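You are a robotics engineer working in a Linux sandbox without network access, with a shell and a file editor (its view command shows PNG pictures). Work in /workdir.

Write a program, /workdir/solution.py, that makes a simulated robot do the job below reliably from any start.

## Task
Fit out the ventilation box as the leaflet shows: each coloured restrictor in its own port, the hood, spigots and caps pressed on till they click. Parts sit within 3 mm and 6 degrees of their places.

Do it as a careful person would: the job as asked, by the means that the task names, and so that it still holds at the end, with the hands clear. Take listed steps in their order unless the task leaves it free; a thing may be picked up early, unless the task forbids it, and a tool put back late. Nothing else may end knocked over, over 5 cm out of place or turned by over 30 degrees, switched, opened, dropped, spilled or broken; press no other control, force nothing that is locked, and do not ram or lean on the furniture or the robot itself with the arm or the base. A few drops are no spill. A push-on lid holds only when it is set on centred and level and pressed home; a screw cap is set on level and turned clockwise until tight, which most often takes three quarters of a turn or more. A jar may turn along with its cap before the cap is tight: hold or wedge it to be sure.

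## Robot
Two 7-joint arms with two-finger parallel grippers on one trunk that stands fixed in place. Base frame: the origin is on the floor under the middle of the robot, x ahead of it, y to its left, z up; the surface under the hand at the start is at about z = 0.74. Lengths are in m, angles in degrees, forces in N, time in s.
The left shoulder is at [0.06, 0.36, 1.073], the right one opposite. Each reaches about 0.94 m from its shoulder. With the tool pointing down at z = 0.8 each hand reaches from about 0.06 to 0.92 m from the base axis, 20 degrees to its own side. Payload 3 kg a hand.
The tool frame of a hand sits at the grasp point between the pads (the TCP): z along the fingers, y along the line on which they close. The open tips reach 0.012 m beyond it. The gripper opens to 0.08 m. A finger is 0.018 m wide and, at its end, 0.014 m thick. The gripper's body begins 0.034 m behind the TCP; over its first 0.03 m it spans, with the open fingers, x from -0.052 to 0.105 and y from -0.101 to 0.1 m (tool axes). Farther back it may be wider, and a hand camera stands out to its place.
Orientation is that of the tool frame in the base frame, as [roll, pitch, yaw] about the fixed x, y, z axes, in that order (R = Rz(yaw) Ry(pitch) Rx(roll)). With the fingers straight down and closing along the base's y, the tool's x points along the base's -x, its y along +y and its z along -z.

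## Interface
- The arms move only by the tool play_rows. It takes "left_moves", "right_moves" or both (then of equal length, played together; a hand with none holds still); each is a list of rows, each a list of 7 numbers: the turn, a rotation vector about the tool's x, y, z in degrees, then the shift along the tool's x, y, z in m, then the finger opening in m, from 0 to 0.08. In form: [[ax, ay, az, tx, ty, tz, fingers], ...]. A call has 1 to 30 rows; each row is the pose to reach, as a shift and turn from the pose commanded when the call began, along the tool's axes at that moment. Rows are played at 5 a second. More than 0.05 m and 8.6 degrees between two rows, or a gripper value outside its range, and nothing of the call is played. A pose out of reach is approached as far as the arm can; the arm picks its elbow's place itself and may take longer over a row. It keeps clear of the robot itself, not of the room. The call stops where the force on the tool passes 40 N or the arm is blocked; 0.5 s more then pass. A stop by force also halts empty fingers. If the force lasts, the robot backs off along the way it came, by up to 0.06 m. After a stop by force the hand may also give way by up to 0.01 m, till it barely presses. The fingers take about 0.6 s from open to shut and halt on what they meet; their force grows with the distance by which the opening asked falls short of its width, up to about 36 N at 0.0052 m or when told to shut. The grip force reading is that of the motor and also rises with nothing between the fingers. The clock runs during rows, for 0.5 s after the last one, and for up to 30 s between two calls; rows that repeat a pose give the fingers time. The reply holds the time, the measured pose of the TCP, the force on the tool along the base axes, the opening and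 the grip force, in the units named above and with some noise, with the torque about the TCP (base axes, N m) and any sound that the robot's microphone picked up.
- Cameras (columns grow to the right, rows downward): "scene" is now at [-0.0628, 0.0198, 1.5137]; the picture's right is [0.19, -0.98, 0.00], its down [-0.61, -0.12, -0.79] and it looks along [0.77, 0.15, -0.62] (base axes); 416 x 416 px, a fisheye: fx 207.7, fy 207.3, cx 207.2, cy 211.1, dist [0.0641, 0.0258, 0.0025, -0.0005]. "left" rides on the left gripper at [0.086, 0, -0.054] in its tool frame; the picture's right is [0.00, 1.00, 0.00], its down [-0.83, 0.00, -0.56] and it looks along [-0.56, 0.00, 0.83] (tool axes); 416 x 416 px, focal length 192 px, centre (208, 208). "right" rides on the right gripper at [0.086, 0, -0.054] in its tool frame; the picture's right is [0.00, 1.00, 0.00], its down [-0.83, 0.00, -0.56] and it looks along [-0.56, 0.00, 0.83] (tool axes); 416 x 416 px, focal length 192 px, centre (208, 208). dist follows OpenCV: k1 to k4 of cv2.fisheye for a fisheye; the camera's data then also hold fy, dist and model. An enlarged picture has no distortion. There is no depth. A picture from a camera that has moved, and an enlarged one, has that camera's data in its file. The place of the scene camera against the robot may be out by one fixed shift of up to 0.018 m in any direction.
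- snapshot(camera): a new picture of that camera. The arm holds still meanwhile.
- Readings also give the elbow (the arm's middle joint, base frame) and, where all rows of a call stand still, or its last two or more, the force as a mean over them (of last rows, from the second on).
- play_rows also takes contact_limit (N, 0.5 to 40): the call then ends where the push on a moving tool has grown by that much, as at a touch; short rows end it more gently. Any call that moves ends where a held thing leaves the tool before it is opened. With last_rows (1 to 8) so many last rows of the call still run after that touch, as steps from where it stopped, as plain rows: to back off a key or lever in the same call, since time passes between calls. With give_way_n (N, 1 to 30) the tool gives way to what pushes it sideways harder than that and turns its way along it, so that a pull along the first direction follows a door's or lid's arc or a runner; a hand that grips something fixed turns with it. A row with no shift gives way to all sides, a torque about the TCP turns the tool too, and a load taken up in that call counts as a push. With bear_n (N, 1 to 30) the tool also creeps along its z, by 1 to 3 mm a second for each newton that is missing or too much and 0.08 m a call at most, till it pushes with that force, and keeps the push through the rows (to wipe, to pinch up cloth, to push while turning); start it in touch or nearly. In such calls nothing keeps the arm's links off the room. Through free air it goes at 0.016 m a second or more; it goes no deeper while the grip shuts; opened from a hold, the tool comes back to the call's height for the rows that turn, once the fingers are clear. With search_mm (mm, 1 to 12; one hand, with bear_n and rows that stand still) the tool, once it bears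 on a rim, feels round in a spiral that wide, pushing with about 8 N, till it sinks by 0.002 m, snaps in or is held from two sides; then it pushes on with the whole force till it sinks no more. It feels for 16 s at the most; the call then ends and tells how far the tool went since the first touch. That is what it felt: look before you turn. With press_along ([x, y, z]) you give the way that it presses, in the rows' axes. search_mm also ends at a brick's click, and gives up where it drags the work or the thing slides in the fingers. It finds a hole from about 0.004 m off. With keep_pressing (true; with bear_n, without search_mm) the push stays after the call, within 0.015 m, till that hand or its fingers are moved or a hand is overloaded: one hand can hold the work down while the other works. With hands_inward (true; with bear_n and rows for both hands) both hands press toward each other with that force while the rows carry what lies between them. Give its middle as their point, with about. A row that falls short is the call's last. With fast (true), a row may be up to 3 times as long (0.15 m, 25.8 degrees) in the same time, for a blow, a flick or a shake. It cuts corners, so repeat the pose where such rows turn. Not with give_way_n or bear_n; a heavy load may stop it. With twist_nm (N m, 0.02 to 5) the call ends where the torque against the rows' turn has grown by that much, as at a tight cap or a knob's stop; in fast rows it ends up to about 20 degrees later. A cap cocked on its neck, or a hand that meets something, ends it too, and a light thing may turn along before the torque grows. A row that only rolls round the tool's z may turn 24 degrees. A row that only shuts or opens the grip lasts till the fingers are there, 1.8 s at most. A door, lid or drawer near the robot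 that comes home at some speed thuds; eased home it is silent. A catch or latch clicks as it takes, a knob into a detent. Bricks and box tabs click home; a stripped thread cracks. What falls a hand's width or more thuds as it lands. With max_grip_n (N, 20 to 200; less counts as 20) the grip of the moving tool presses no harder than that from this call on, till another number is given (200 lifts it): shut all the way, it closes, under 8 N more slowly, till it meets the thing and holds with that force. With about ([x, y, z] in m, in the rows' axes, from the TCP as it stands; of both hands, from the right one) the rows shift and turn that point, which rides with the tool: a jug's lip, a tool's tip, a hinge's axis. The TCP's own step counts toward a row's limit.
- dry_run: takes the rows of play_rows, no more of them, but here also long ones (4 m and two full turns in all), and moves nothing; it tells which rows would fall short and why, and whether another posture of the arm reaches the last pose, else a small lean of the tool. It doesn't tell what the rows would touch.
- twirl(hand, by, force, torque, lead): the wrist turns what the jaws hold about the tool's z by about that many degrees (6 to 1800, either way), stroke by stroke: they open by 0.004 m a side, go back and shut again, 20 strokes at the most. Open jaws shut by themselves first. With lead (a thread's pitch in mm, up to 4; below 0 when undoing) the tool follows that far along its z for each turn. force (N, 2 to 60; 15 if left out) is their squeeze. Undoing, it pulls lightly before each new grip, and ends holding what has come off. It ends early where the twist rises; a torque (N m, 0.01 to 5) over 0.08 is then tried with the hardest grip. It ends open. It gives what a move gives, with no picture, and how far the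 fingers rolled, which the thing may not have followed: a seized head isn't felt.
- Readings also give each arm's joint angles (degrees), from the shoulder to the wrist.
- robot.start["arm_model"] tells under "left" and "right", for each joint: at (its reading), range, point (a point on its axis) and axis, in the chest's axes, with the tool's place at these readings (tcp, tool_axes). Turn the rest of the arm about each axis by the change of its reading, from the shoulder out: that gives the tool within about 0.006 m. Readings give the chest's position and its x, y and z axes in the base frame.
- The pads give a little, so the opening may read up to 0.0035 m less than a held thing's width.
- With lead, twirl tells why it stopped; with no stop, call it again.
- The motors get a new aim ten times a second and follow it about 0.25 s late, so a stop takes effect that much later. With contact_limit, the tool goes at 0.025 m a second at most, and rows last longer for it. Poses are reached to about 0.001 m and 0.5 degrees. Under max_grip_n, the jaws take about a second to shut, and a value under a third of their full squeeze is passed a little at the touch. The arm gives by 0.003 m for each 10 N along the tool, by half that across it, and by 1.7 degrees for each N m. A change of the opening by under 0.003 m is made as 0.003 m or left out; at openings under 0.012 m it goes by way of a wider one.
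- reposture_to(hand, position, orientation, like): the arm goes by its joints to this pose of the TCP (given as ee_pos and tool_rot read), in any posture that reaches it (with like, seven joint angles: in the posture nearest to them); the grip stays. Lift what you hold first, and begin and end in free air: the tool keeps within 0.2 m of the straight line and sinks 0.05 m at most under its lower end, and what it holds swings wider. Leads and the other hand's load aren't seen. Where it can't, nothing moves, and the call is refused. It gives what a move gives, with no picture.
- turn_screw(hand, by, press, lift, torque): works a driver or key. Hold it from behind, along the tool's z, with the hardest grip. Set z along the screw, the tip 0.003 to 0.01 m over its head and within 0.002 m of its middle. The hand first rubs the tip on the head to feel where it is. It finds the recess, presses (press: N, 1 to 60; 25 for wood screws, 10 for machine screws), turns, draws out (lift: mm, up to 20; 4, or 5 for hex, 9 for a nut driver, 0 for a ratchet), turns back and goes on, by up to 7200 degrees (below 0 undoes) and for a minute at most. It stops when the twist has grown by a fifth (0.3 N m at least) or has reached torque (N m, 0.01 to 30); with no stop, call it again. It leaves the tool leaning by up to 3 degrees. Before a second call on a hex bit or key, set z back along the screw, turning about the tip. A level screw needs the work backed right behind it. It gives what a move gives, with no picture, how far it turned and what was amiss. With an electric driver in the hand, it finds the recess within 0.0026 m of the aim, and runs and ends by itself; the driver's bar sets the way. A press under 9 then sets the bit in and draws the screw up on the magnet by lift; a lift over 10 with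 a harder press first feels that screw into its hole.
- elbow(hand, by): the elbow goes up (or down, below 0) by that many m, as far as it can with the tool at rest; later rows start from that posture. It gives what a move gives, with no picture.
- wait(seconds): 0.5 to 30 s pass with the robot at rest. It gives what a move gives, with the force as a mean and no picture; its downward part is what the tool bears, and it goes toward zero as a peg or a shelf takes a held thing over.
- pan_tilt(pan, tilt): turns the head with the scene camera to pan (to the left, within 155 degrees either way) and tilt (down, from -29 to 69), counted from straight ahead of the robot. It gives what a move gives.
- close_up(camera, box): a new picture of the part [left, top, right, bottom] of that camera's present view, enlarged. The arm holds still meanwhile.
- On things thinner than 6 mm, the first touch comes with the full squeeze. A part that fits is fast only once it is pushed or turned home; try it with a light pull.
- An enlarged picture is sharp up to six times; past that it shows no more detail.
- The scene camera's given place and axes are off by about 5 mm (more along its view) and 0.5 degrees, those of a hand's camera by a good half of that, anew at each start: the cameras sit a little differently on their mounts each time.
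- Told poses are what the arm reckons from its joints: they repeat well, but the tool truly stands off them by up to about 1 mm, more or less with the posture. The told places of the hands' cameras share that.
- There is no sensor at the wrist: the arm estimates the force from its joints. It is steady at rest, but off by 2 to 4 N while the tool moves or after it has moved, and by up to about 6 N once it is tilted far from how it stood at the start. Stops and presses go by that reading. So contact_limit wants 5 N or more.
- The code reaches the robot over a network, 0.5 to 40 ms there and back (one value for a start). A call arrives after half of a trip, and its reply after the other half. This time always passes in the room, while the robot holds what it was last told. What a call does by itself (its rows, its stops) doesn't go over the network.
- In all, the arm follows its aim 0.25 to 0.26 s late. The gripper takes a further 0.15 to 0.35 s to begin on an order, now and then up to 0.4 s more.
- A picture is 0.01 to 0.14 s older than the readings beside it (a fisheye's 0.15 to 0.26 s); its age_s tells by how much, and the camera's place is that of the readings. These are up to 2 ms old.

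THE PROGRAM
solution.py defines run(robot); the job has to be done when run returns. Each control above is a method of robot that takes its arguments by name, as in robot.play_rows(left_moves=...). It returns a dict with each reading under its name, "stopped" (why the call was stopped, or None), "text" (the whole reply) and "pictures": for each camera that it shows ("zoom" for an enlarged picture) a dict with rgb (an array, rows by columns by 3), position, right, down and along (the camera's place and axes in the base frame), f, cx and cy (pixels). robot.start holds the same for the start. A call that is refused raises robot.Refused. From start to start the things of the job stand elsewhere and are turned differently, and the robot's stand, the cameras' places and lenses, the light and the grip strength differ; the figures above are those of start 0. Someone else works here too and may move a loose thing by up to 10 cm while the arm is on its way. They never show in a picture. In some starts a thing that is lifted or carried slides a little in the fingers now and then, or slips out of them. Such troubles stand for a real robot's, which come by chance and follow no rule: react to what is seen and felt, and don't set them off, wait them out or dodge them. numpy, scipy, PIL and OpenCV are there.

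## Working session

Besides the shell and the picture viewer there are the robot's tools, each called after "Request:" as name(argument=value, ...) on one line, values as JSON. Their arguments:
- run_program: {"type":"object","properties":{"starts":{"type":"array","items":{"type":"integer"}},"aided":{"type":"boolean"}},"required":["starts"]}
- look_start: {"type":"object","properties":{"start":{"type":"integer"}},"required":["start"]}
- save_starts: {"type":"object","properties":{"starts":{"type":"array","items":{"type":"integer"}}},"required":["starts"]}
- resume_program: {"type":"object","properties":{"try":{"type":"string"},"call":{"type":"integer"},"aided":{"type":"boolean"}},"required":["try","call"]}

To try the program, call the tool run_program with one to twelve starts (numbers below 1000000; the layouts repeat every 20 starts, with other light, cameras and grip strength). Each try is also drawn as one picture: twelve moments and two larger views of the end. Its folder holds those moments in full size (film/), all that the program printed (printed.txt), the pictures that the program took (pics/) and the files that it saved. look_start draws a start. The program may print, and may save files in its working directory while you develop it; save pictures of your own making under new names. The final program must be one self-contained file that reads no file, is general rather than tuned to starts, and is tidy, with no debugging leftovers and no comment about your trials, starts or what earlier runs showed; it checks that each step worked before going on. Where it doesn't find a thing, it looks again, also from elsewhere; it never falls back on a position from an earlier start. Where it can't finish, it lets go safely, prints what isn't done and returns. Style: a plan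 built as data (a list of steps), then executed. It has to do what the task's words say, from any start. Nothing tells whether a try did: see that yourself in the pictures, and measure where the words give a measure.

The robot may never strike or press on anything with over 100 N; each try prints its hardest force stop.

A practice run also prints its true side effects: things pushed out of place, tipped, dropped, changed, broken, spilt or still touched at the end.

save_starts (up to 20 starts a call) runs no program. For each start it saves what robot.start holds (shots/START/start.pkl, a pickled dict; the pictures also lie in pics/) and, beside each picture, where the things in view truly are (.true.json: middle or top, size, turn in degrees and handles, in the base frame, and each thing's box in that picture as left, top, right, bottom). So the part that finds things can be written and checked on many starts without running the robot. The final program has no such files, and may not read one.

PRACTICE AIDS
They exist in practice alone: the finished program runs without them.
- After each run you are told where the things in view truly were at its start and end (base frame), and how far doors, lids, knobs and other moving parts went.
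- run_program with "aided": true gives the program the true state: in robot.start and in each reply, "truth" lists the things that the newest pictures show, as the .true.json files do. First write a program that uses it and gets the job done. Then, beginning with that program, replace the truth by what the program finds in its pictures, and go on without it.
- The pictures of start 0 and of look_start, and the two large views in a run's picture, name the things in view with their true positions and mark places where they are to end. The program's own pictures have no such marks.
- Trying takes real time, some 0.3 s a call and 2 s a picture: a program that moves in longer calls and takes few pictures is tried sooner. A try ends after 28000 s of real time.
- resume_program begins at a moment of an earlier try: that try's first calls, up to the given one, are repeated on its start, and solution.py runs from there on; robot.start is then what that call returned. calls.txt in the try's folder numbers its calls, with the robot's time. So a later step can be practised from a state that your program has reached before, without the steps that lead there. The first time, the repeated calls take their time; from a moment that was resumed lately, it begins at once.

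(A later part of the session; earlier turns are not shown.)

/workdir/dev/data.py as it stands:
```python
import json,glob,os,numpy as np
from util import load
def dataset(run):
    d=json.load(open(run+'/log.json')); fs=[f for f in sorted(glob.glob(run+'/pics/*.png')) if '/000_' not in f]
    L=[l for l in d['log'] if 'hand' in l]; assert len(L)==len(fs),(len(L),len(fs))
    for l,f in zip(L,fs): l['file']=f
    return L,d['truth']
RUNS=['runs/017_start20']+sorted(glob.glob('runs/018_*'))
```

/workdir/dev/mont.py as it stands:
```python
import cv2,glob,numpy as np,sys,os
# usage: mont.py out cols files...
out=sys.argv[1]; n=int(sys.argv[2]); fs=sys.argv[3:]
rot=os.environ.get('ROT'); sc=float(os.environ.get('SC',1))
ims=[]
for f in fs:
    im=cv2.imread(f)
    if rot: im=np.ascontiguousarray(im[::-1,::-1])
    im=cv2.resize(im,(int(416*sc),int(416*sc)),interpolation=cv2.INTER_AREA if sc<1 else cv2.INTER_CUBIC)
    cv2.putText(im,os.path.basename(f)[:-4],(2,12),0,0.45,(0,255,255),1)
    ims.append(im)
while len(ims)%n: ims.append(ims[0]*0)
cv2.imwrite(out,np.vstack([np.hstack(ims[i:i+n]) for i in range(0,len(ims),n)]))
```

View /tmp/a.png

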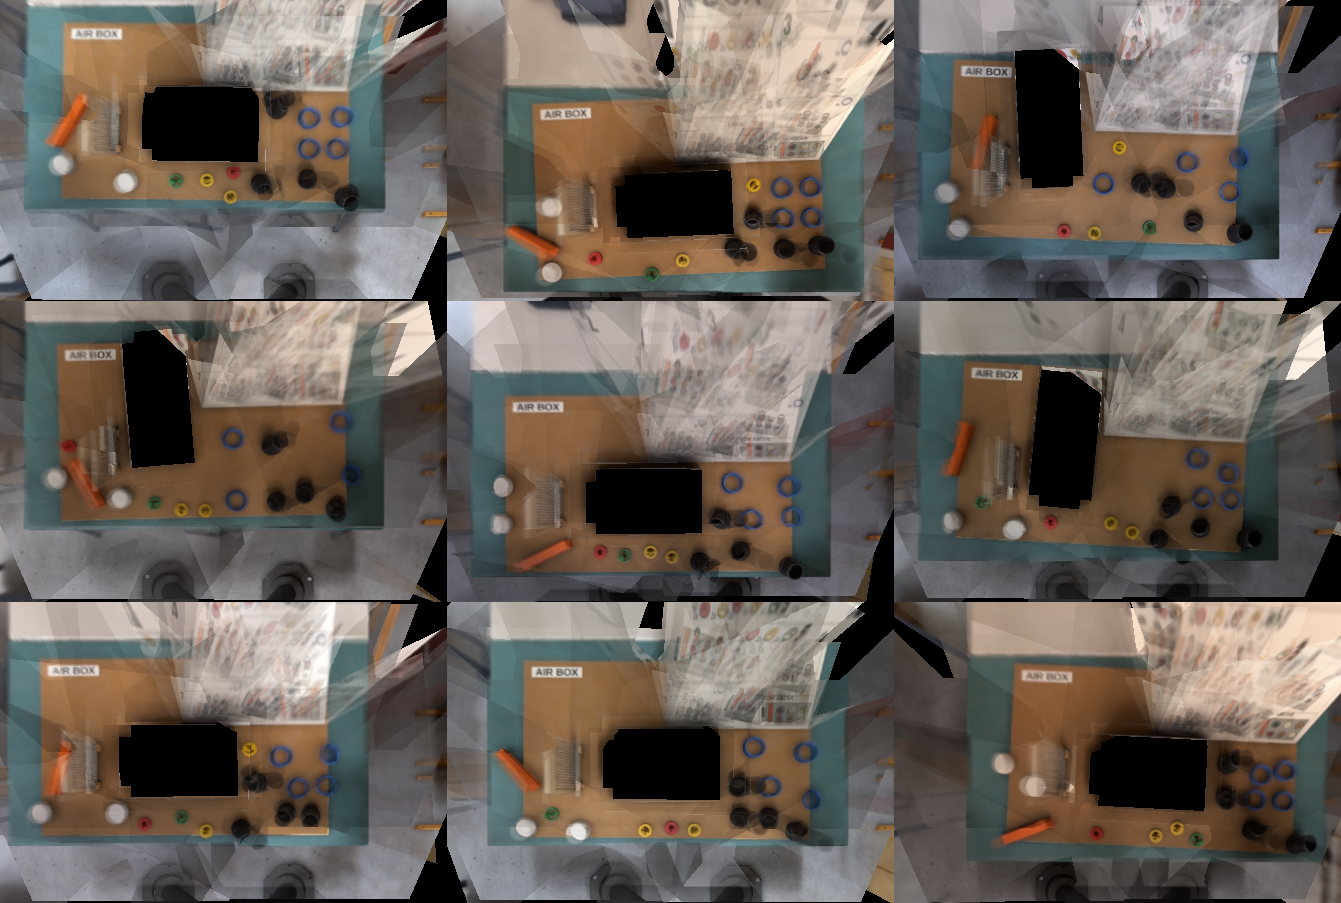

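```bash
cd /workdir; cat src/a_geometry.py src/b_things.py
```

```text
"""Fit out the ventilation box as its leaflet shows.

The job is the list STEPS. For each step a hand looks at the part, takes it, measures it in the
fingers and against the housing, sets it in and checks the result. Lengths are in m, angles in
degrees, and poses are 4 x 4 matrices.
"""
import itertools
from collections import namedtuple
from dataclasses import dataclass, field
from functools import lru_cache

import cv2
import numpy as np
from numpy.linalg import inv, norm
from scipy.optimize import least_squares
from scipy.spatial import ConvexHull
from scipy.spatial.transform import Rotation


# ---------------------------------------------------------------- geometry

def shift(x=0.0, y=0.0, z=0.0):
    pose = np.eye(4)
    pose[:3, 3] = x, y, z
    return pose


def nudge(step):
    """The pose made of a shift (first three numbers) and a rotation vector in radians."""
    pose = shift(*step[:3])
    pose[:3, :3] = cv2.Rodrigues(np.array(step[3:], float))[0]
    return pose


def turn(x=0.0, y=0.0, z=0.0):
    return nudge([0, 0, 0, *np.radians([x, y, z])])


def step_of(pose):
    """The inverse of nudge."""
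    return np.r_[pose[:3, 3], Rotation.from_matrix(pose[:3, :3]).as_rotvec()]


def place(pose, points):
    return np.asarray(points) @ pose[:3, :3].T + pose[:3, 3]


def heading(vector):
    return np.degrees(np.arctan2(vector[1], vector[0]))


def slant(pose):
    """The angle between the z axis of a pose and the vertical."""
    return np.degrees(np.arccos(min(1.0, abs(pose[2, 2]))))


def wrap(angle, period=360):
    return (angle + period / 2) % period - period / 2


def unit(vectors):
    return vectors / np.maximum(norm(vectors, axis=-1, keepdims=True), 1e-12)


def circle(radius, z=0.0, sides=32):
    angles = np.arange(sides) * 2 * np.pi / sides
    return np.c_[radius * np.cos(angles), radius * np.sin(angles), np.full(sides, z)]


def rectangle(xs, ys, z=0.0):
    return np.array([[xs[0], ys[0], z], [xs[1], ys[0], z], [xs[1], ys[1], z], [xs[0], ys[1], z]])


class Solid:
    """A convex solid."""

    def __init__(self, *corners):
        self.corners = np.vstack(corners)
        hull = ConvexHull(self.corners)
        planes = hull.equations[np.unique(hull.equations.round(5), axis=0, return_index=True)[1]]
        self.normals, self.offsets = planes[:, :3], planes[:, 3]
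        self.middle = (self.corners.min(0) + self.corners.max(0)) / 2
        self.radius = norm(self.corners - self.middle, axis=1).max()

    def distance(self, points):
        """A lower bound of the distance of points from the solid, negative inside."""
        return (points @ self.normals.T + self.offsets).max(-1)

    def hides(self, eye, points, margin=0.0):
        """Which of the points lie behind the solid, grown by margin, as seen from eye."""
        near = self.normals @ eye + self.offsets - margin
        slope = (eye - points) @ self.normals.T
        cut = near / np.where(abs(slope) < 1e-12, 1e-12, slope)
        enter = np.where(slope > -1e-12, cut, 0).max(-1).clip(0)
        leave = np.where(slope > -1e-12, 1, cut).min(-1)
        return enter < np.minimum(leave, 1 - 0.002 / norm(eye - points, axis=-1))


def block(xs, ys, zs):
    return Solid(rectangle(xs, ys, zs[0]), rectangle(xs, ys, zs[1]))


def lathe(*profile, sides=32):
    """The solid of revolution through the (radius, height) pairs."""
    return Solid(*(circle(radius, z, sides) for radius, z in profile))


def ring(inner, outer, bottom, top, sides=32):
    rims = np.array([circle(r, z, sides) for r in (inner, outer) for z in (bottom, top)])
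    return [Solid(rims[:, i - 1], rims[:, i]) for i in range(sides)]


Body = namedtuple("Body", "solids pose")


# ---------------------------------------------------------------- the things of the job

TABLE, BOARD, DECK = 0.740, 0.749, 0.829        # heights of the table, the board, the housing's top
COLLAR, BORE = 0.009, 0.021                     # height and inner radius of a port's collar

# The housing's frame lies in its top face, with x pointing away from the filter slot.
SLOT = -0.107
PORTS = {"lounge": (-0.035, 0.044), "spare 1": (0.050, 0.044), "bed 1": (0.135, 0.044),
         "study": (-0.035, -0.044), "bed 2": (0.050, -0.044), "spare 2": (0.135, -0.044)}
CASE = block((-0.145, 0.175), (-0.095, 0.095), (BOARD - DECK, 0))
INLET = block((-0.175, -0.145), (-0.062, 0.062), (BOARD - DECK, -0.008))
COLLARS = [Solid(lathe((0.024, 0), (0.024, COLLAR), sides=12).corners + (x, y, 0)) for x, y in PORTS.values()]
DISCS = [circle(0.018, 0.0002) + (x, y, 0) for x, y in PORTS.values()]
LABELS = [rectangle((x - 0.02275, x + 0.02275), np.sign(y) * 0.084 + np.array([-0.0067, 0.0067]))
          for x, y in PORTS.values()]
TOP = rectangle((-0.145, 0.175), (-0.095, 0.095))


@dataclass(eq=False)
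class Kind:
    """A kind of part. Its frame lies in the middle of its underside."""
    name: str
    colour: str
    solids: list
    count: int

    def __post_init__(self):
        self.hull = Solid(*(solid.corners for solid in self.solids))
        self.size = np.ptp(self.hull.corners, axis=0)
        self.round = abs(self.size[0] - self.size[1]) < 0.001


def bar(width, length, height, chamfer=0.001):
    outer, inner = (np.outer((width / 2 - c, length / 2 - c), (-1, 1)) for c in (0, chamfer))
    return [Solid(rectangle(*inner, 0), rectangle(*outer, chamfer / 2), rectangle(*outer, height - chamfer),
                  rectangle(*inner, height))]


def restrictor(colour, hole, count):
    solids = ring(hole, 0.01986, 0, 0.0048) + [block((-hole, hole), (-0.0024, 0.0024), (0, 0.0055)),
                                               lathe((0.006, 0), (0.006, 0.021), (0.005, 0.022), sides=16)]
    return Kind(colour + " restrictor", colour, solids, count)


FILTER = Kind("filter", "white", bar(0.012, 0.140, 0.072, 0.0012), 1)
HOOD = Kind("hood", "orange", bar(0.0258, 0.1556, 0.0212, 0.0005), 1)
GREEN = restrictor("green", 0.0159, 1)
YELLOW = restrictor("yellow", 0.0122, 2)
RED = restrictor("red", 0.0088, 1)
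SPIGOT = Kind("spigot", "black", [lathe((0.0288, 0), (0.0288, 0.0131)),
                                  lathe((0.0239, 0.0125), (0.0243, 0.0306), (0.0243, 0.0386), (0.0239, 0.0484),
                                        (0.0225, 0.050))], 4)
SEAL = Kind("seal", "blue", ring(0.0251, 0.02933, 0.0005, 0.011), 4)
CAP = Kind("cap", "white", [lathe((0.0290, 0), (0.0291, 0.0136), (0.0269, 0.016))], 2)
KINDS = [FILTER, HOOD, GREEN, YELLOW, RED, SPIGOT, SEAL, CAP]


@lru_cache(maxsize=None)
def gripper(opening):
    """The solids of a gripper in its tool frame: two fingers, then its body, camera and wrist."""
    fingers = []
    for side in (1, -1):
        inner = side * opening / 2
        fingers.append(Solid(rectangle((-0.009, 0.009), (inner, inner + side * 0.014), 0.012),
                             rectangle((-0.012, 0.012), (inner, inner + side * 0.028), -0.034)))
    return fingers + [
        Solid(rectangle((-0.021, 0.021), (-0.101, 0.101), -0.034),
              rectangle((-0.029, 0.029), (-0.104, 0.104), -0.062),
              rectangle((-0.029, 0.029), (-0.100, 0.100), -0.110)),
        block((-0.053, -0.025), (-0.019, 0.019), (-0.086, -0.046)),
        block((0.076, 0.114), (-0.015, 0.015), (-0.100, -0.049)),
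        lathe((0.060, -0.112), (0.090, -0.118), (0.090, -0.250), sides=12)]
```

```bash
cd /workdir; cat src/c_vision.py; cat dev/core.py
```

```text
# ---------------------------------------------------------------- pictures

# Colours as (log red/green, log blue/green) in a picture that is balanced on the board.
CHROMA = {"board": (0.32, -0.39), "table": (-0.27, 0.02), "grey": (0.06, -0.03), "blue": (-0.46, 0.49),
          "green": (-0.80, -0.57), "yellow": (0.28, -1.15), "red": (1.25, -0.14), "orange": (0.79, -0.88)}


def ramp(values, low, high):
    return np.clip((values - low) / (high - low), 0, 1)


def chroma_of(rgb):
    logs = np.log(rgb + 4)
    return logs[..., [0, 2]] - logs[..., [1]]


class Camera:
    """What is learnt about a hand's camera: its colour cast and how it sits on its mount."""

    def __init__(self):
        self.cast = np.zeros(2)
        self.error = np.eye(4)

    def balance(self, views):
        chroma = np.vstack([chroma_of(view.rgb).reshape(-1, 2) for view in views]) - CHROMA["board"]
        for tolerance in (0.2, 0.12):
            board = chroma[norm(chroma - self.cast, axis=1) < tolerance]
            if len(board) > 2000:
                self.cast = np.median(board, axis=0)


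class View:
    """A picture of a hand's camera, with the gripper that is in its way."""

    def __init__(self, picture, camera, hand):
        self.camera, self.hand = camera, hand
        self.rgb = cv2.GaussianBlur(np.asarray(picture["rgb"], np.float32), (0, 0), 0.7)
        self.f = picture["f"]
        self.centre = np.array([picture["cx"], picture["cy"]])
        self.size = np.array(self.rgb.shape[1::-1])
        self.told = shift(*picture["position"])
        axes = np.column_stack([picture[name] for name in ("right", "down", "along")])
        self.told[:3, :3] = Rotation.from_matrix(axes).as_matrix()
        self.tints = {}

    @property
    def pose(self):
        return self.told @ self.camera.error

    def project(self, points):
        """Pixels of points, and the size of a pixel at each of them."""
        local = place(inv(self.pose), points)
        grain = np.maximum(local[..., 2], 1e-3) / self.f
        return self.centre + local[..., :2] / grain[..., None], grain

    def shows(self, points, bodies=()):
        pixels, _ = self.project(points)
        shown = ((pixels > 4) & (pixels < self.size - 4)).all(-1)
        for body, margin in [(self.hand, 0.0015)] + [(body, 0.0) for body in bodies]:
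            back = inv(body.pose)
            eye, local = place(back, self.pose[:3, 3]), place(back, points)
            rays = unit(local - eye)
            for solid in body.solids:
                near = shown & (norm(np.cross(solid.middle - eye, rays), axis=-1) < solid.radius + margin)
                shown[near] = ~solid.hides(eye, local[near], margin)
        return shown

    @staticmethod
    def sample(image, pixels):
        pixels = (pixels - 0.5).clip(-10, 5000).astype(np.float32)
        return cv2.remap(image, pixels[..., 0], pixels[..., 1], cv2.INTER_LINEAR,
                         borderMode=cv2.BORDER_REPLICATE)

    def tint(self, name):
        """How much each pixel has of a colour, from 0 to 1; 'light' and 'dark' count by contrast."""
        if not self.tints:
            chroma = chroma_of(self.rgb) - self.camera.cast.astype(np.float32)
            apart = {colour: norm(chroma - np.float32(spot), axis=-1) for colour, spot in CHROMA.items()}
            for colour in CHROMA:
                others = np.min([apart[other] for other in CHROMA if other != colour], axis=0)
                self.tints[colour] = ramp(others - apart[colour], -0.16, 0.16)
            light = np.log(self.rgb.mean(-1) + 4)
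            usual = np.median(light)
            ground = self.tints["board"] > 0.8
            if ground.mean() > 0.1:
                usual = np.median(light[ground])
            dull = 1 - ramp(apart["grey"], 0.45, 0.7)
            self.tints["white"] = self.tints["grey"] * ramp(light - usual, -0.6, 0.1)
            self.tints["black"] = dull * ramp(usual - light + 0.3 * self.tints["grey"], 0.45, 1.0)
            self.tints["light"], self.tints["dark"] = 2.5 * light, -2.5 * light
        return self.tints[name]


# ---------------------------------------------------------------- fitting models to edges

Edges = namedtuple("Edges", "points pixels normals grain tints")
Fit = namedtuple("Fit", "pose support length")


def strokes(starts, ends, tints, pose, view):
    """Points every few pixels along segments that run clockwise round a region in the picture."""
    (first, _), (last, _) = view.project(place(pose, starts)), view.project(place(pose, ends))
    lengths = norm(last - first, axis=1).clip(1e-6, 2000)
    walked = np.cumsum(lengths)
    spacing = max(2.0, walked[-1] / 1500)
    marks = np.arange(spacing / 2, walked[-1], spacing)
    index = np.searchsorted(walked, marks)
    share = 1 - (walked[index] - marks) / lengths[index]
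    points = starts[index] + share[:, None] * (ends - starts)[index]
    normals = unit(last - first)[index][:, ::-1] * (1, -1)
    pixels, grain = view.project(place(pose, points))
    return Edges(points, pixels, normals, grain, np.asarray(tints)[index])


def pick_edges(edges, chosen):
    return Edges(*(column[chosen] for column in edges))


def silhouette(solids, pose, view):
    """The pixels that solids cover, and the segments round each solid."""
    mask = np.zeros(view.rgb.shape[:2], np.float32)
    starts, ends = [], []
    pixels, _ = view.project(place(pose, np.vstack([solid.corners for solid in solids])))
    pixels = pixels.clip(-5000, 5000).astype(np.float32)
    for solid, flat in zip(solids, np.split(pixels, np.cumsum([len(s.corners) for s in solids]))):
        order = cv2.convexHull(flat, returnPoints=False).ravel()
        cv2.fillConvexPoly(mask, np.int32(flat[order] * 16 - 8), 1.0, shift=4)
        starts.append(solid.corners[order])
        ends.append(solid.corners[np.roll(order, -1)])
    return mask, np.vstack(starts), np.vstack(ends)


def part_edges(kind, pose, view):
    mask, starts, ends = silhouette(kind.solids, pose, view)
    edges = strokes(starts, ends, [kind.colour] * len(starts), pose, view)
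    if not len(edges.points):
        return edges
    beside = edges.pixels[:, None] + edges.normals[:, None] * np.array([[2.0], [3.0]])
    return pick_edges(edges, view.sample(mask, beside).max(1) < 0.5)


def housing_edges(pose, view):
    loops = [(loop[::-1], tint) for loops, tint in ((DISCS, "dark"), (LABELS, "light"), ([TOP], "grey"))
             for loop in loops]
    edges = strokes(np.vstack([loop for loop, _ in loops]),
                    np.vstack([np.roll(loop, -1, axis=0) for loop, _ in loops]),
                    [tint for loop, tint in loops for _ in loop], pose, view)
    eye = place(inv(pose), view.pose[:3, 3])
    at_rim = edges.points + (eye - edges.points) * COLLAR / eye[2]
    from_port = norm(at_rim[:, None, :2] - np.array(list(PORTS.values())), axis=-1).min(1)
    on_top = edges.tints == "grey"
    outward = np.where(abs(edges.points[:, 1]) > TOP[2, 1] - 1e-6, abs(eye[1]) * np.sign(eye[1] * edges.points[:, 1]) - TOP[2, 1],
                       (eye[0] - edges.points[:, 0]) * np.sign(edges.points[:, 0]))
    return pick_edges(edges, np.where(edges.tints == "dark", from_port < BORE - 0.001,
                                      np.where(on_top, outward < 0, from_port > 0.026)))


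def match(edges, view, reach, slide):
    """Find each edge point in the picture, within reach of where the best common slide puts it.

    Returns how far out each was found, in pixels, and how clear it is, from 0 to 1.
    """
    grain = np.median(edges.grain)
    reach, slide = max(1.5, reach / grain), int(slide / grain)
    half = int(2 * (reach + 1.42 * slide)) + 7
    steps = np.arange(-half, half + 1) / 2
    pixels = edges.pixels[:, None] + steps[:, None] * edges.normals[:, None]
    colour = view.sample(view.rgb, pixels)
    tint = np.zeros(pixels.shape[:2])
    for name in set(edges.tints):
        tint[edges.tints == name] = view.sample(view.tint(name), pixels[edges.tints == name])
    sharp = norm(colour[:, 5:-3] - colour[:, 3:-5], axis=-1)
    right = np.clip(tint[:, :-8] - tint[:, 8:], 0, 1)
    steps, half = steps[4:-4], half - 4
    clear = right * sharp / (sharp + 6)
    rows = np.arange(len(clear))
    expected = np.zeros(len(clear))
    if slide:
        stride = max(1, slide // 12)
        line = np.arange(-(slide // stride), slide // stride + 1) * stride
        out = np.array(list(itertools.product(line, line))) @ edges.normals.T
        wide = cv2.dilate(clear, np.ones((1, 2 * stride + 1)))
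        wide = cv2.blur(wide, (3, 1))
        expected = out[wide[rows, np.rint(2 * out).astype(int) + half].sum(1).argmax()]
    near = abs(steps - expected[:, None]) <= reach
    best = np.where(near, sharp * np.sqrt(right), 0).argmax(1).clip(1, len(steps) - 2)
    before, peak, after = (sharp[rows, best + i] for i in (-1, 0, 1))
    between = np.clip((after - before) / (2 * np.maximum(2 * peak - before - after, 1e-3)), -1, 1)
    return steps[best] + between / 2, clear[rows, best] * near[rows, best]


def fit(edges_of, guess, views, freedom, bodies=(), slide=0.008, pivot=(0, 0, 0), start=None):
    """Move a model from guess until its edges lie on those of the pictures.

    freedom holds how far it may be expected to shift (m) and turn (degrees) along and about its own
    axes through pivot. The result's support is the share of the visible edge that was found.
    """
    spread = np.r_[freedom[:3], np.radians(freedom[3:])]
    base, off = guess @ shift(*pivot), shift(*-np.array(pivot))
    step = np.zeros(6) if start is None else step_of(inv(base) @ start @ inv(off))
    support = length = 0.0
    for reach, slide in ((slide / 2, slide), (slide / 3, 0), (0.002, 0), (0.0012, 0), (0.0008, 0)):
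        pose = base @ nudge(step) @ off
        found = []
        for view in views:
            edges = edges_of(pose, view)
            edges = pick_edges(edges, view.shows(place(pose, edges.points), bodies))
            if len(edges.points) < 10:
                continue
            out, clear = match(edges, view, reach, slide)
            seen = edges.pixels + out[:, None] * edges.normals - view.centre
            planes = unit(np.c_[edges.normals, -(edges.normals * seen).sum(1) / view.f])
            to_model = inv(base) @ view.pose
            planes = planes @ to_model[:3, :3].T
            found.append(np.c_[edges.points - pivot, planes, planes @ to_model[:3, 3],
                               0.0001 + 0.35 * edges.grain, clear, np.full(len(out), 1 / len(out)), edges.grain])
        if not found:
            return Fit(pose, 0.0, 0.0)
        found = np.vstack(found)
        points, planes, (offsets, noise, clear, share, grain) = found[:, :3], found[:, 3:6], found[:, 6:].T
        for _ in range(5):
            moved = place(nudge(step), points)
            misses = (moved * planes).sum(1) - offsets
            weights = 40 * share * clear / noise ** 2 / (1 + (misses / np.maximum(reach / 3, noise)) ** 2) ** 2
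            slopes = np.c_[planes, np.cross(moved - step[:3], planes)]
            change = np.linalg.solve(slopes.T @ (weights[:, None] * slopes) + np.diag(spread ** -2.0),
                                     -slopes.T @ (weights * misses) - step / spread ** 2)
            step = np.r_[step[:3] + change[:3], step_of(nudge(change) @ nudge(step))[3:]]
        support = float(np.mean((clear > 0.15) & (abs(misses) < 0.0004 + noise)))
        length = float(2 * grain.sum())
    return Fit(base @ nudge(step) @ off, support, length)


def calibrate(camera, views, guess):
    """Find how a camera sits on its mount from its views of the housing. Returns the housing, or None."""
    marks, sights = TOP * 0.6, []
    for view in views:
        best = max((fit(housing_edges, guess, [view], (0.02, 0.02, 0.02, 1.5, 1.5, 3), slide=0.012,
                        start=guess @ shift(z=z)) for z in (-0.006, 0, 0.006)), key=lambda f: f.support)
        if best.support > 0.55:
            sights.append((view.told, place(inv(view.pose) @ best.pose, marks)))
    if len(sights) < 3:
        return None
    usual = np.array([0.003, 0.003, 0.005, 0.004, 0.004, 0.004, 0.1, 0.1, 0.0002, 0.0005, 0.0005, 0.1])

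    def misses(numbers):
        housing = place(guess @ nudge(numbers[6:]), marks)
        apart = [place(told @ nudge(numbers[:6]), seen) - housing for told, seen in sights]
        return np.r_[np.ravel(apart) / 0.0006, numbers / usual]

    numbers = least_squares(misses, np.zeros(12), loss="soft_l1", f_scale=2.0, x_scale=0.005).x
    camera.error = nudge(numbers[:6])
    return guess @ nudge(numbers[6:])
import glob,json,sys,os,time
sys.path.insert(0,'/workdir/dev')
for _f in sorted(glob.glob('/workdir/src/[a-y]_*.py')): exec(compile(open(_f).read(),_f,'exec'))
from util import load, show
from data import dataset, RUNS
np.set_printoptions(precision=2,suppress=True,linewidth=170)
def tool_pose(l):
    T=shift(*l['pos']); T[:3,:3]=Rotation.from_euler('xyz',l['rot'],degrees=True).as_matrix(); return T
def views_of(run):
    L,T=dataset(run); cams={h:Camera() for h in('left','right')}
    for l in L: l['view']=View(load(l['file']),cams[l['hand']],Body(gripper(0.08)[:3],tool_pose(l)))
    for h in cams: cams[h].balance([l['view'] for l in L if l['hand']==h and l['tag']=='over'])
    return L,T,cams
def kind_of(t):
    n=t['name']
    for k in KINDS:
        if (k.name.split()[0] in n) if 'restr' in k.name else n.endswith(k.name): return k
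def true_housing(T):
    t=[t for t in T if 'housing' in t['name']][0]; return shift(*t['centre'][:2],DECK)@turn(z=t['yaw'])
def true_pose(t):
    return shift(*t['centre'])@turn(z=t['yaw'])@shift(z=-t['size'][2]/2)
def overlay(view,edges_of,pose,bodies=(),k=2,box=None):
    im=cv2.resize(view.rgb,None,fx=k,fy=k,interpolation=cv2.INTER_CUBIC).clip(0,255).astype('u1')
    e=edges_of(pose,view); e=pick_edges(e,view.shows(place(pose,e.points),bodies))
    if len(e.points)>5:
        out,clear=match(e,view,.001,0)
        for p,o,c,g in zip(e.pixels,out,clear,e.grain):
            x,y=(p*k).astype(int); im[y:y+1+(k>2),x:x+1+(k>2)]=(0,255,0) if c>.15 and abs(o)*g<.0005+.35*g else (255,0,255)
    return im
def grid(ims,n):
    ims=list(ims)
    while len(ims)%n: ims.append(ims[0]*0)
    return np.vstack([np.hstack(ims[i:i+n]) for i in range(0,len(ims),n)])
def calibrated(run):
    import pickle
    L,T,cams=views_of(run); f=run+'/cal.pkl'
    if os.path.exists(f): H,e=pickle.load(open(f,'rb'))
    else:
        H=[calibrate(cams[h],[l['view'] for l in L if l['tag']=='cal' and l['hand']==h],true_housing(T)) for h in cams]; print([(x-true_housing(T))[:2,3]*1000 for x in H]); H=H[0]; e={h:c.error for h,c in cams.items()}; pickle.dump((H,e),open(f,'wb'))
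    for h in cams: cams[h].error=e[h]
    return L,T,cams,H
```

```bash
cd /workdir; cat dev/collect2.py; cat dev/data.py; cat /tmp/t6.py; ls runs; ls dev
```

```text
import numpy as np, json
from scipy.spatial.transform import Rotation as Ro
DOWN=np.diag([-1.,1,-1]); CAM=np.array([0.086,0,-0.054])
def Rz(a): return Ro.from_euler('z',a,degrees=True).as_matrix()
def Ry(a): return Ro.from_euler('y',a,degrees=True).as_matrix()
def tool(yaw,pitch): return Rz(yaw)@Ry(pitch)@DOWN
SH={'left':np.array([.06,.36,1.073]),'right':np.array([.06,-.36,1.073])}
def run(robot):
    st={'r':robot.start}; ang={'left':(0,0),'right':(0,0)}; log=[]
    truth={}
    def note(r):
        st['r']={**st['r'],**r}
        for t in r.get('truth',[]): truth[(t['name'],tuple(t['centre']))]=t
    note(robot.start)
    def cur(h):
        r=st['r']; return np.array(r[h+'_ee_pos']),Ro.from_euler('xyz',r[h+'_tool_rot'],degrees=True).as_matrix()
    def go(h,P,yaw,pitch):
        p0,_=cur(h); y0,t0=ang[h]; P=np.array(P)
        n=int(max(1,np.ceil(np.linalg.norm(P-p0)/.04),np.ceil(np.hypot(yaw-y0,pitch-t0)/7.5)))
        path=[(p0+(P-p0)*i/n,tool(y0+(yaw-y0)*i/n,t0+(pitch-t0)*i/n)) for i in range(1,n+1)]
        while path:
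            p,R=cur(h)
            rows=[list(Ro.from_matrix(R.T@Q).as_rotvec(degrees=True))+list(R.T@(q-p))+[.08] for q,Q in path[:20]]
            path=path[20:]
            note(robot.play_rows(**{h+'_moves':rows}))
            if st['r']['stopped']: print('STOP',st['r']['stopped'])
        ang[h]=(yaw,pitch)
        return (cur(h)[0]-P)*1000
    def pic(h,tag,box=None):
        r=robot.close_up(camera=h,box=box) if box else robot.snapshot(camera=h)
        note(r); p=r['pictures']['zoom' if box else h]
        log.append(dict(tag=tag,hand=h,box=box,pos=st['r'][h+'_ee_pos'],rot=st['r'][h+'_tool_rot'],keys=list(r),cam=list(p['position']),f=p['f']))
        return p
    for x in (.36,.58):
        for h,y in (('left',.33),('right',-.22)):
            R=tool(0,10); go(h,np.array([x,y,1.12])-R@CAM,0,10)
        for h in SH: pic(h,'over')
    H=[t for t in truth.values() if 'housing' in t['name']][0]; c=np.array(H['centre']); 
    go('right',[.35,-.55,1.08],0,0)
    rng=np.random.default_rng(int(c[0]*1000))
    for h in SH:
        d=c[:2]-SH[h][:2]; L=np.linalg.norm(d); b=np.degrees(np.arctan2(d[1],d[0]))
        xy=SH[h][:2]+d/L*min(L,.76)
        for k in (-70,0,70):
            go(h,[*xy,1.0],b+k,0); p=pic(h,'cal')
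        go(h,[.45,xy[1],1.0],0,0)
        go(h,[.45,xy[1],.9],0,0) if c[0]>.6 else None
        seen=[]
        for t in sorted(list(truth.values()),key=lambda t:t['centre'][1]):
            q=np.array(t['centre'])
            if 'housing' in t['name'] or (q[1]>.03)!=(h=='left') or any(np.linalg.norm(q-s)<.01 for s in seen): continue
            seen.append(q)
            yaw=0 if q[0]>c[0]-.08 and q[1]<.15 else rng.uniform(-70,70)
            go(h,[q[0],q[1],.9 if 'filter' in t['name'] else .87],yaw,0)
            p=pic(h,'pre'); log[-1]['thing']=t
            d=q-p['position']; u=208+192.4*np.array([d@p['right'],d@p['down']])/(d@p['along']); k=130 if 'filter' in t['name'] else 64
            pic(h,'prezoom',[int(u[0]-k),int(u[1]-k),int(u[0]-k)+2*k,int(u[1]-k)+2*k]); log[-1]['thing']=t
        go(h,[*cur(h)[0][:2],1.0],0,0)
        if FINE:
            go(h,[.65,SH[h][1]/4,1.02],20,0); p0,R0=cur(h); out=[]
            def step(d,n=1,tag=''):
                p,R=cur(h); d=R.T@np.array(d)/1000
                note(robot.play_rows(**{h+'_moves':[[0,0,0,*(d*(i+1)/n),.08] for i in range(n)]})); out.append([tag,np.round((cur(h)[0]-p0)*1000,1).tolist()])
            for _ in range(2): note(robot.wait(seconds=.5)); out.append(['wait',np.round((cur(h)[0]-p0)*1000,1).tolist()])
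            for _ in range(3): step([0,0,0],tag='0')
            for d in ([.3,0,0],[-.3,0,0],[0,.3,0]):
                for _ in range(5): step(d,tag=str(d))
            for _ in range(3): step([0,0,-10],2,'dn'); step([0,0,10],2,'up')
            log.append(dict(tag='fine',e=out))
        go(h,[.35,SH[h][1]/.36*.55,1.08],0,0)
    json.dump(dict(log=log,truth=list(truth.values())),open('log.json','w'))
FINE=False
import json,glob,os,numpy as np
from util import load
def dataset(run):
    d=json.load(open(run+'/log.json')); fs=[f for f in sorted(glob.glob(run+'/pics/*.png')) if '/000_' not in f]
    L=[l for l in d['log'] if 'hand' in l]; assert len(L)==len(fs),(len(L),len(fs))
    for l,f in zip(L,fs): l['file']=f
    return L,d['truth']
RUNS=['runs/017_start20']+sorted(glob.glob('runs/018_*'))
import sys; sys.path.insert(0,'dev')
from core import *
ims=[]
xs=np.arange(1.1,.2,-.003); ys=np.arange(.72,-.62,-.003); X=np.dstack([*np.meshgrid(xs,ys,indexing='ij'),np.full((len(xs),len(ys)),BOARD)])
for run in RUNS:
    L,T,cams,H=calibrated(run); acc=0;n=0
    for l in L:
        if l['tag'] not in('over','cal'): continue
        v=l['view']; w=v.shows(X.reshape(-1,3),[Body([CASE,INLET],H)]).reshape(X.shape[:2]); px,g=v.project(X); w=w/g**2
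        acc=acc+v.sample(v.rgb,px)*w[...,None]; n=n+w
    ims.append((acc/(n[...,None]+1)).astype('u1'))
show(grid(ims,3))
002_start1
003_start0
004_start0
005_start0
005_start1
005_start11
005_start15
005_start2
005_start3
005_start4
005_start5
005_start6
005_start7
006_start0
007_start0
008_start11
009_start0
010_start0
011_start0
012_start0
013_start0
014_start0
015_start0
015_start23
015_start32
015_start35
015_start47
015_start51
015_start62
015_start73
016_start23
017_start20
018_start32
018_start35
018_start43
018_start47
018_start51
018_start62
018_start73
018_start84
base.py
collect1.py
collect2.py
core.py
data.py
dims.py
kin.py
mont.py
util.py
```

View /workdir/start0/pics/000_scene.png

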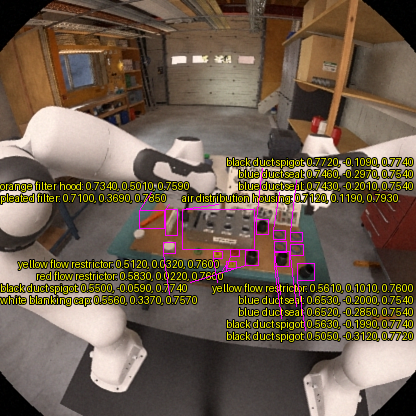

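```bash
cd /workdir; cat dev/util.py; cat dev/kin.py; cat dev/base.py; ls runs/017_start20/pics | head -30; python dev/mont.py /tmp/m.png 4 $(ls runs/017_start20/pics/*.png | grep -v /000_ | head -10)
```

```text
import numpy as np, cv2, json, glob
def load(f):
    p=json.load(open(f[:-4]+'.json'))
    for k in ('position','right','down','along'): p[k]=np.array(p[k])
    p['rgb']=np.ascontiguousarray(cv2.imread(f)[...,::-1]); return p
def proj(p,X):
    d=np.asarray(X)-p['position']
    z=d@p['along']
    return np.stack([p['cx']+p['f']*(d@p['right'])/z,p['cy']+p['f']*(d@p['down'])/z],-1)
def ray(p,u,v): return p['along']+p['right']*(u-p['cx'])/p['f']+p['down']*(v-p['cy'])/p['f']
def hit(p,u,v,z):
    d=ray(p,u,v); return p['position']+d*(z-p['position'][2])/d[2]
def ortho(p,c,yaw,w,h,res,grid=0.01):
    a=np.radians(yaw); ex=np.array([np.cos(a),np.sin(a),0]); ey=np.array([-np.sin(a),np.cos(a),0])
    xs=np.arange(-w/2,w/2,res); ys=np.arange(h/2,-h/2,-res)
    X=np.array(c)+xs[None,:,None]*ex+ys[:,None,None]*ey
    u=(proj(p,X)-0.5).astype('f4')
    im=cv2.remap(p['rgb'],u[...,0],u[...,1],cv2.INTER_CUBIC)
    if grid:
        for g in np.arange(-50,51)*grid:
            i=int(round((g+w/2)/res)); j=int(round((h/2-g)/res))
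            col=(255,0,0) if abs(round(g/grid))%5==0 else (0,255,255)
            if 0<=i<len(xs): im[::4,i]=col
            if 0<=j<len(ys): im[j,::4]=col
    return im
def show(im,f='/tmp/a.png'): cv2.imwrite(f,np.ascontiguousarray(im[...,::-1]))
def rodrigues(axis, angle):
    x, y, z = axis
    K = np.array([[0, -z, y], [z, 0, -x], [-y, x, 0]])
    return np.eye(3) + np.sin(angle) * K + (1 - np.cos(angle)) * K @ K
class Chain:
    def __init__(s, m, chest):
        s.at=np.radians(m['at']); s.pt=np.array(m['point'])+chest; s.ax=np.array(m['axis']); s.ax/=np.linalg.norm(s.ax,axis=1)[:,None]
        s.tcp=np.array(m['tcp'])+chest; s.R=np.array(m['tool_axes']).T
    def fk(s,q):
        R=np.eye(3); t=np.zeros(3); A=[];P=[]
        for i in range(7):
            a=R@s.ax[i]; p=R@s.pt[i]+t; A.append(a); P.append(p)
            Q=rodrigues(a,q[i]-s.at[i]); R=Q@R; t=Q@(t-p)+p
        e=R@s.tcp+t; A=np.array(A); P=np.array(P)
        return e,R@s.R,np.vstack([np.cross(A,e-P).T,A.T])
import numpy as np, cv2, json
from scipy.spatial.transform import Rotation as Ro
DOWN=np.diag([-1.,1,-1])
CAM=np.array([0.086,0,-0.054])
def Rz(a): return Ro.from_euler('z',a,degrees=True).as_matrix()
def Ry(a): return Ro.from_euler('y',a,degrees=True).as_matrix()
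def tool(yaw=0,pitch=0): return Rz(yaw)@Ry(-pitch)@DOWN
def rpy(R): return Ro.from_matrix(R).as_euler('xyz',degrees=True).tolist()
def proj(p,X):
    d=np.array(X)-p['position']
    return np.array([p['cx']+p['f']*d@p['right']/(d@p['along']),p['cy']+p['f']*d@p['down']/(d@p['along'])])
def zoom(robot,cam,p,X,half):
    u=proj(p,X); u=np.clip(u,half,416-half)
    return robot.close_up(camera=cam,box=[int(u[0]-half),int(u[1]-half),int(u[0]-half)+2*half,int(u[1]-half)+2*half])
def view(robot,hand,X,dist,yaw,pitch,halves,off=0):
    """camera at dist from X; ray 'off' degrees from tool z toward -x"""
    R=tool(yaw,pitch); a=np.radians(off); d=R@np.array([-np.sin(a),0,np.cos(a)])
    c=np.array(X)-dist*d; P=c-R@CAM
    r=robot.reposture_to(hand=hand,position=P.tolist(),orientation=rpy(R))
    p=robot.snapshot(camera=hand)['pictures'][hand]
    for h in halves: zoom(robot,hand,p,X,h)
    return p
class Arm:
    def __init__(s,robot,hand):
        s.robot=robot; s.hand=hand; s.r=robot.start; s.g=0.08
    @property
    def p(s): return np.array(s.r[s.hand+'_ee_pos'])
    @property
    def R(s): return Ro.from_euler('xyz',s.r[s.hand+'_tool_rot'],degrees=True).as_matrix()
    def log(s,tag):
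        r=s.r; h=s.hand
        print(tag,r[h+'_ee_pos'],'F',r[h+'_ft_force'],'w',r[h+'_grip_width'],r[h+'_grasp_force'],'STOP' if r['stopped'] else '',r.get('heard',''))
    def rows(s,rows,tag='',**k):
        s.r=s.robot.play_rows(**{s.hand+'_moves':rows},**k)
        if tag: s.log(tag)
    def go(s,P,R=None,step=0.04,tag='',g=None,**k):
        if g is not None: s.g=g
        R0=s.R; R=R0 if R is None else R
        d=R0.T@(np.array(P)-s.p); w=Ro.from_matrix(R0.T@R).as_rotvec(degrees=True)
        n=int(max(1,np.ceil(np.linalg.norm(d)/step),np.ceil(np.linalg.norm(w)/8)))
        s.rows([list(w*i/n)+list(d*i/n)+[s.g] for i in range(1,n+1)],tag,**k)
    def fine(s,P,R,tag=''):
        s.go(P,R); s.go(P,R,tag=tag)
    def grip(s,g,tag='',**k):
        s.g=g; s.rows([[0]*6+[g]]*2,tag,**k)
    def pic(s,box=None):
        r=s.robot.close_up(camera=s.hand,box=box) if box else s.robot.snapshot(camera=s.hand)
        return r
000_left.json
000_left.png
000_right.json
000_right.png
000_scene.json
000_scene.png
003_left.json
003_left.png
004_right.json
004_right.png
008_left.json
008_left.png
009_right.json
009_right.png
013_left.json
013_left.png
015_left.json
015_left.png
018_left.json
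018_left.png
022_left.json
022_left.png
023_zoom.json
023_zoom.png
026_left.json
026_left.png
027_zoom.json
027_zoom.png
029_left.json
029_left.png
```

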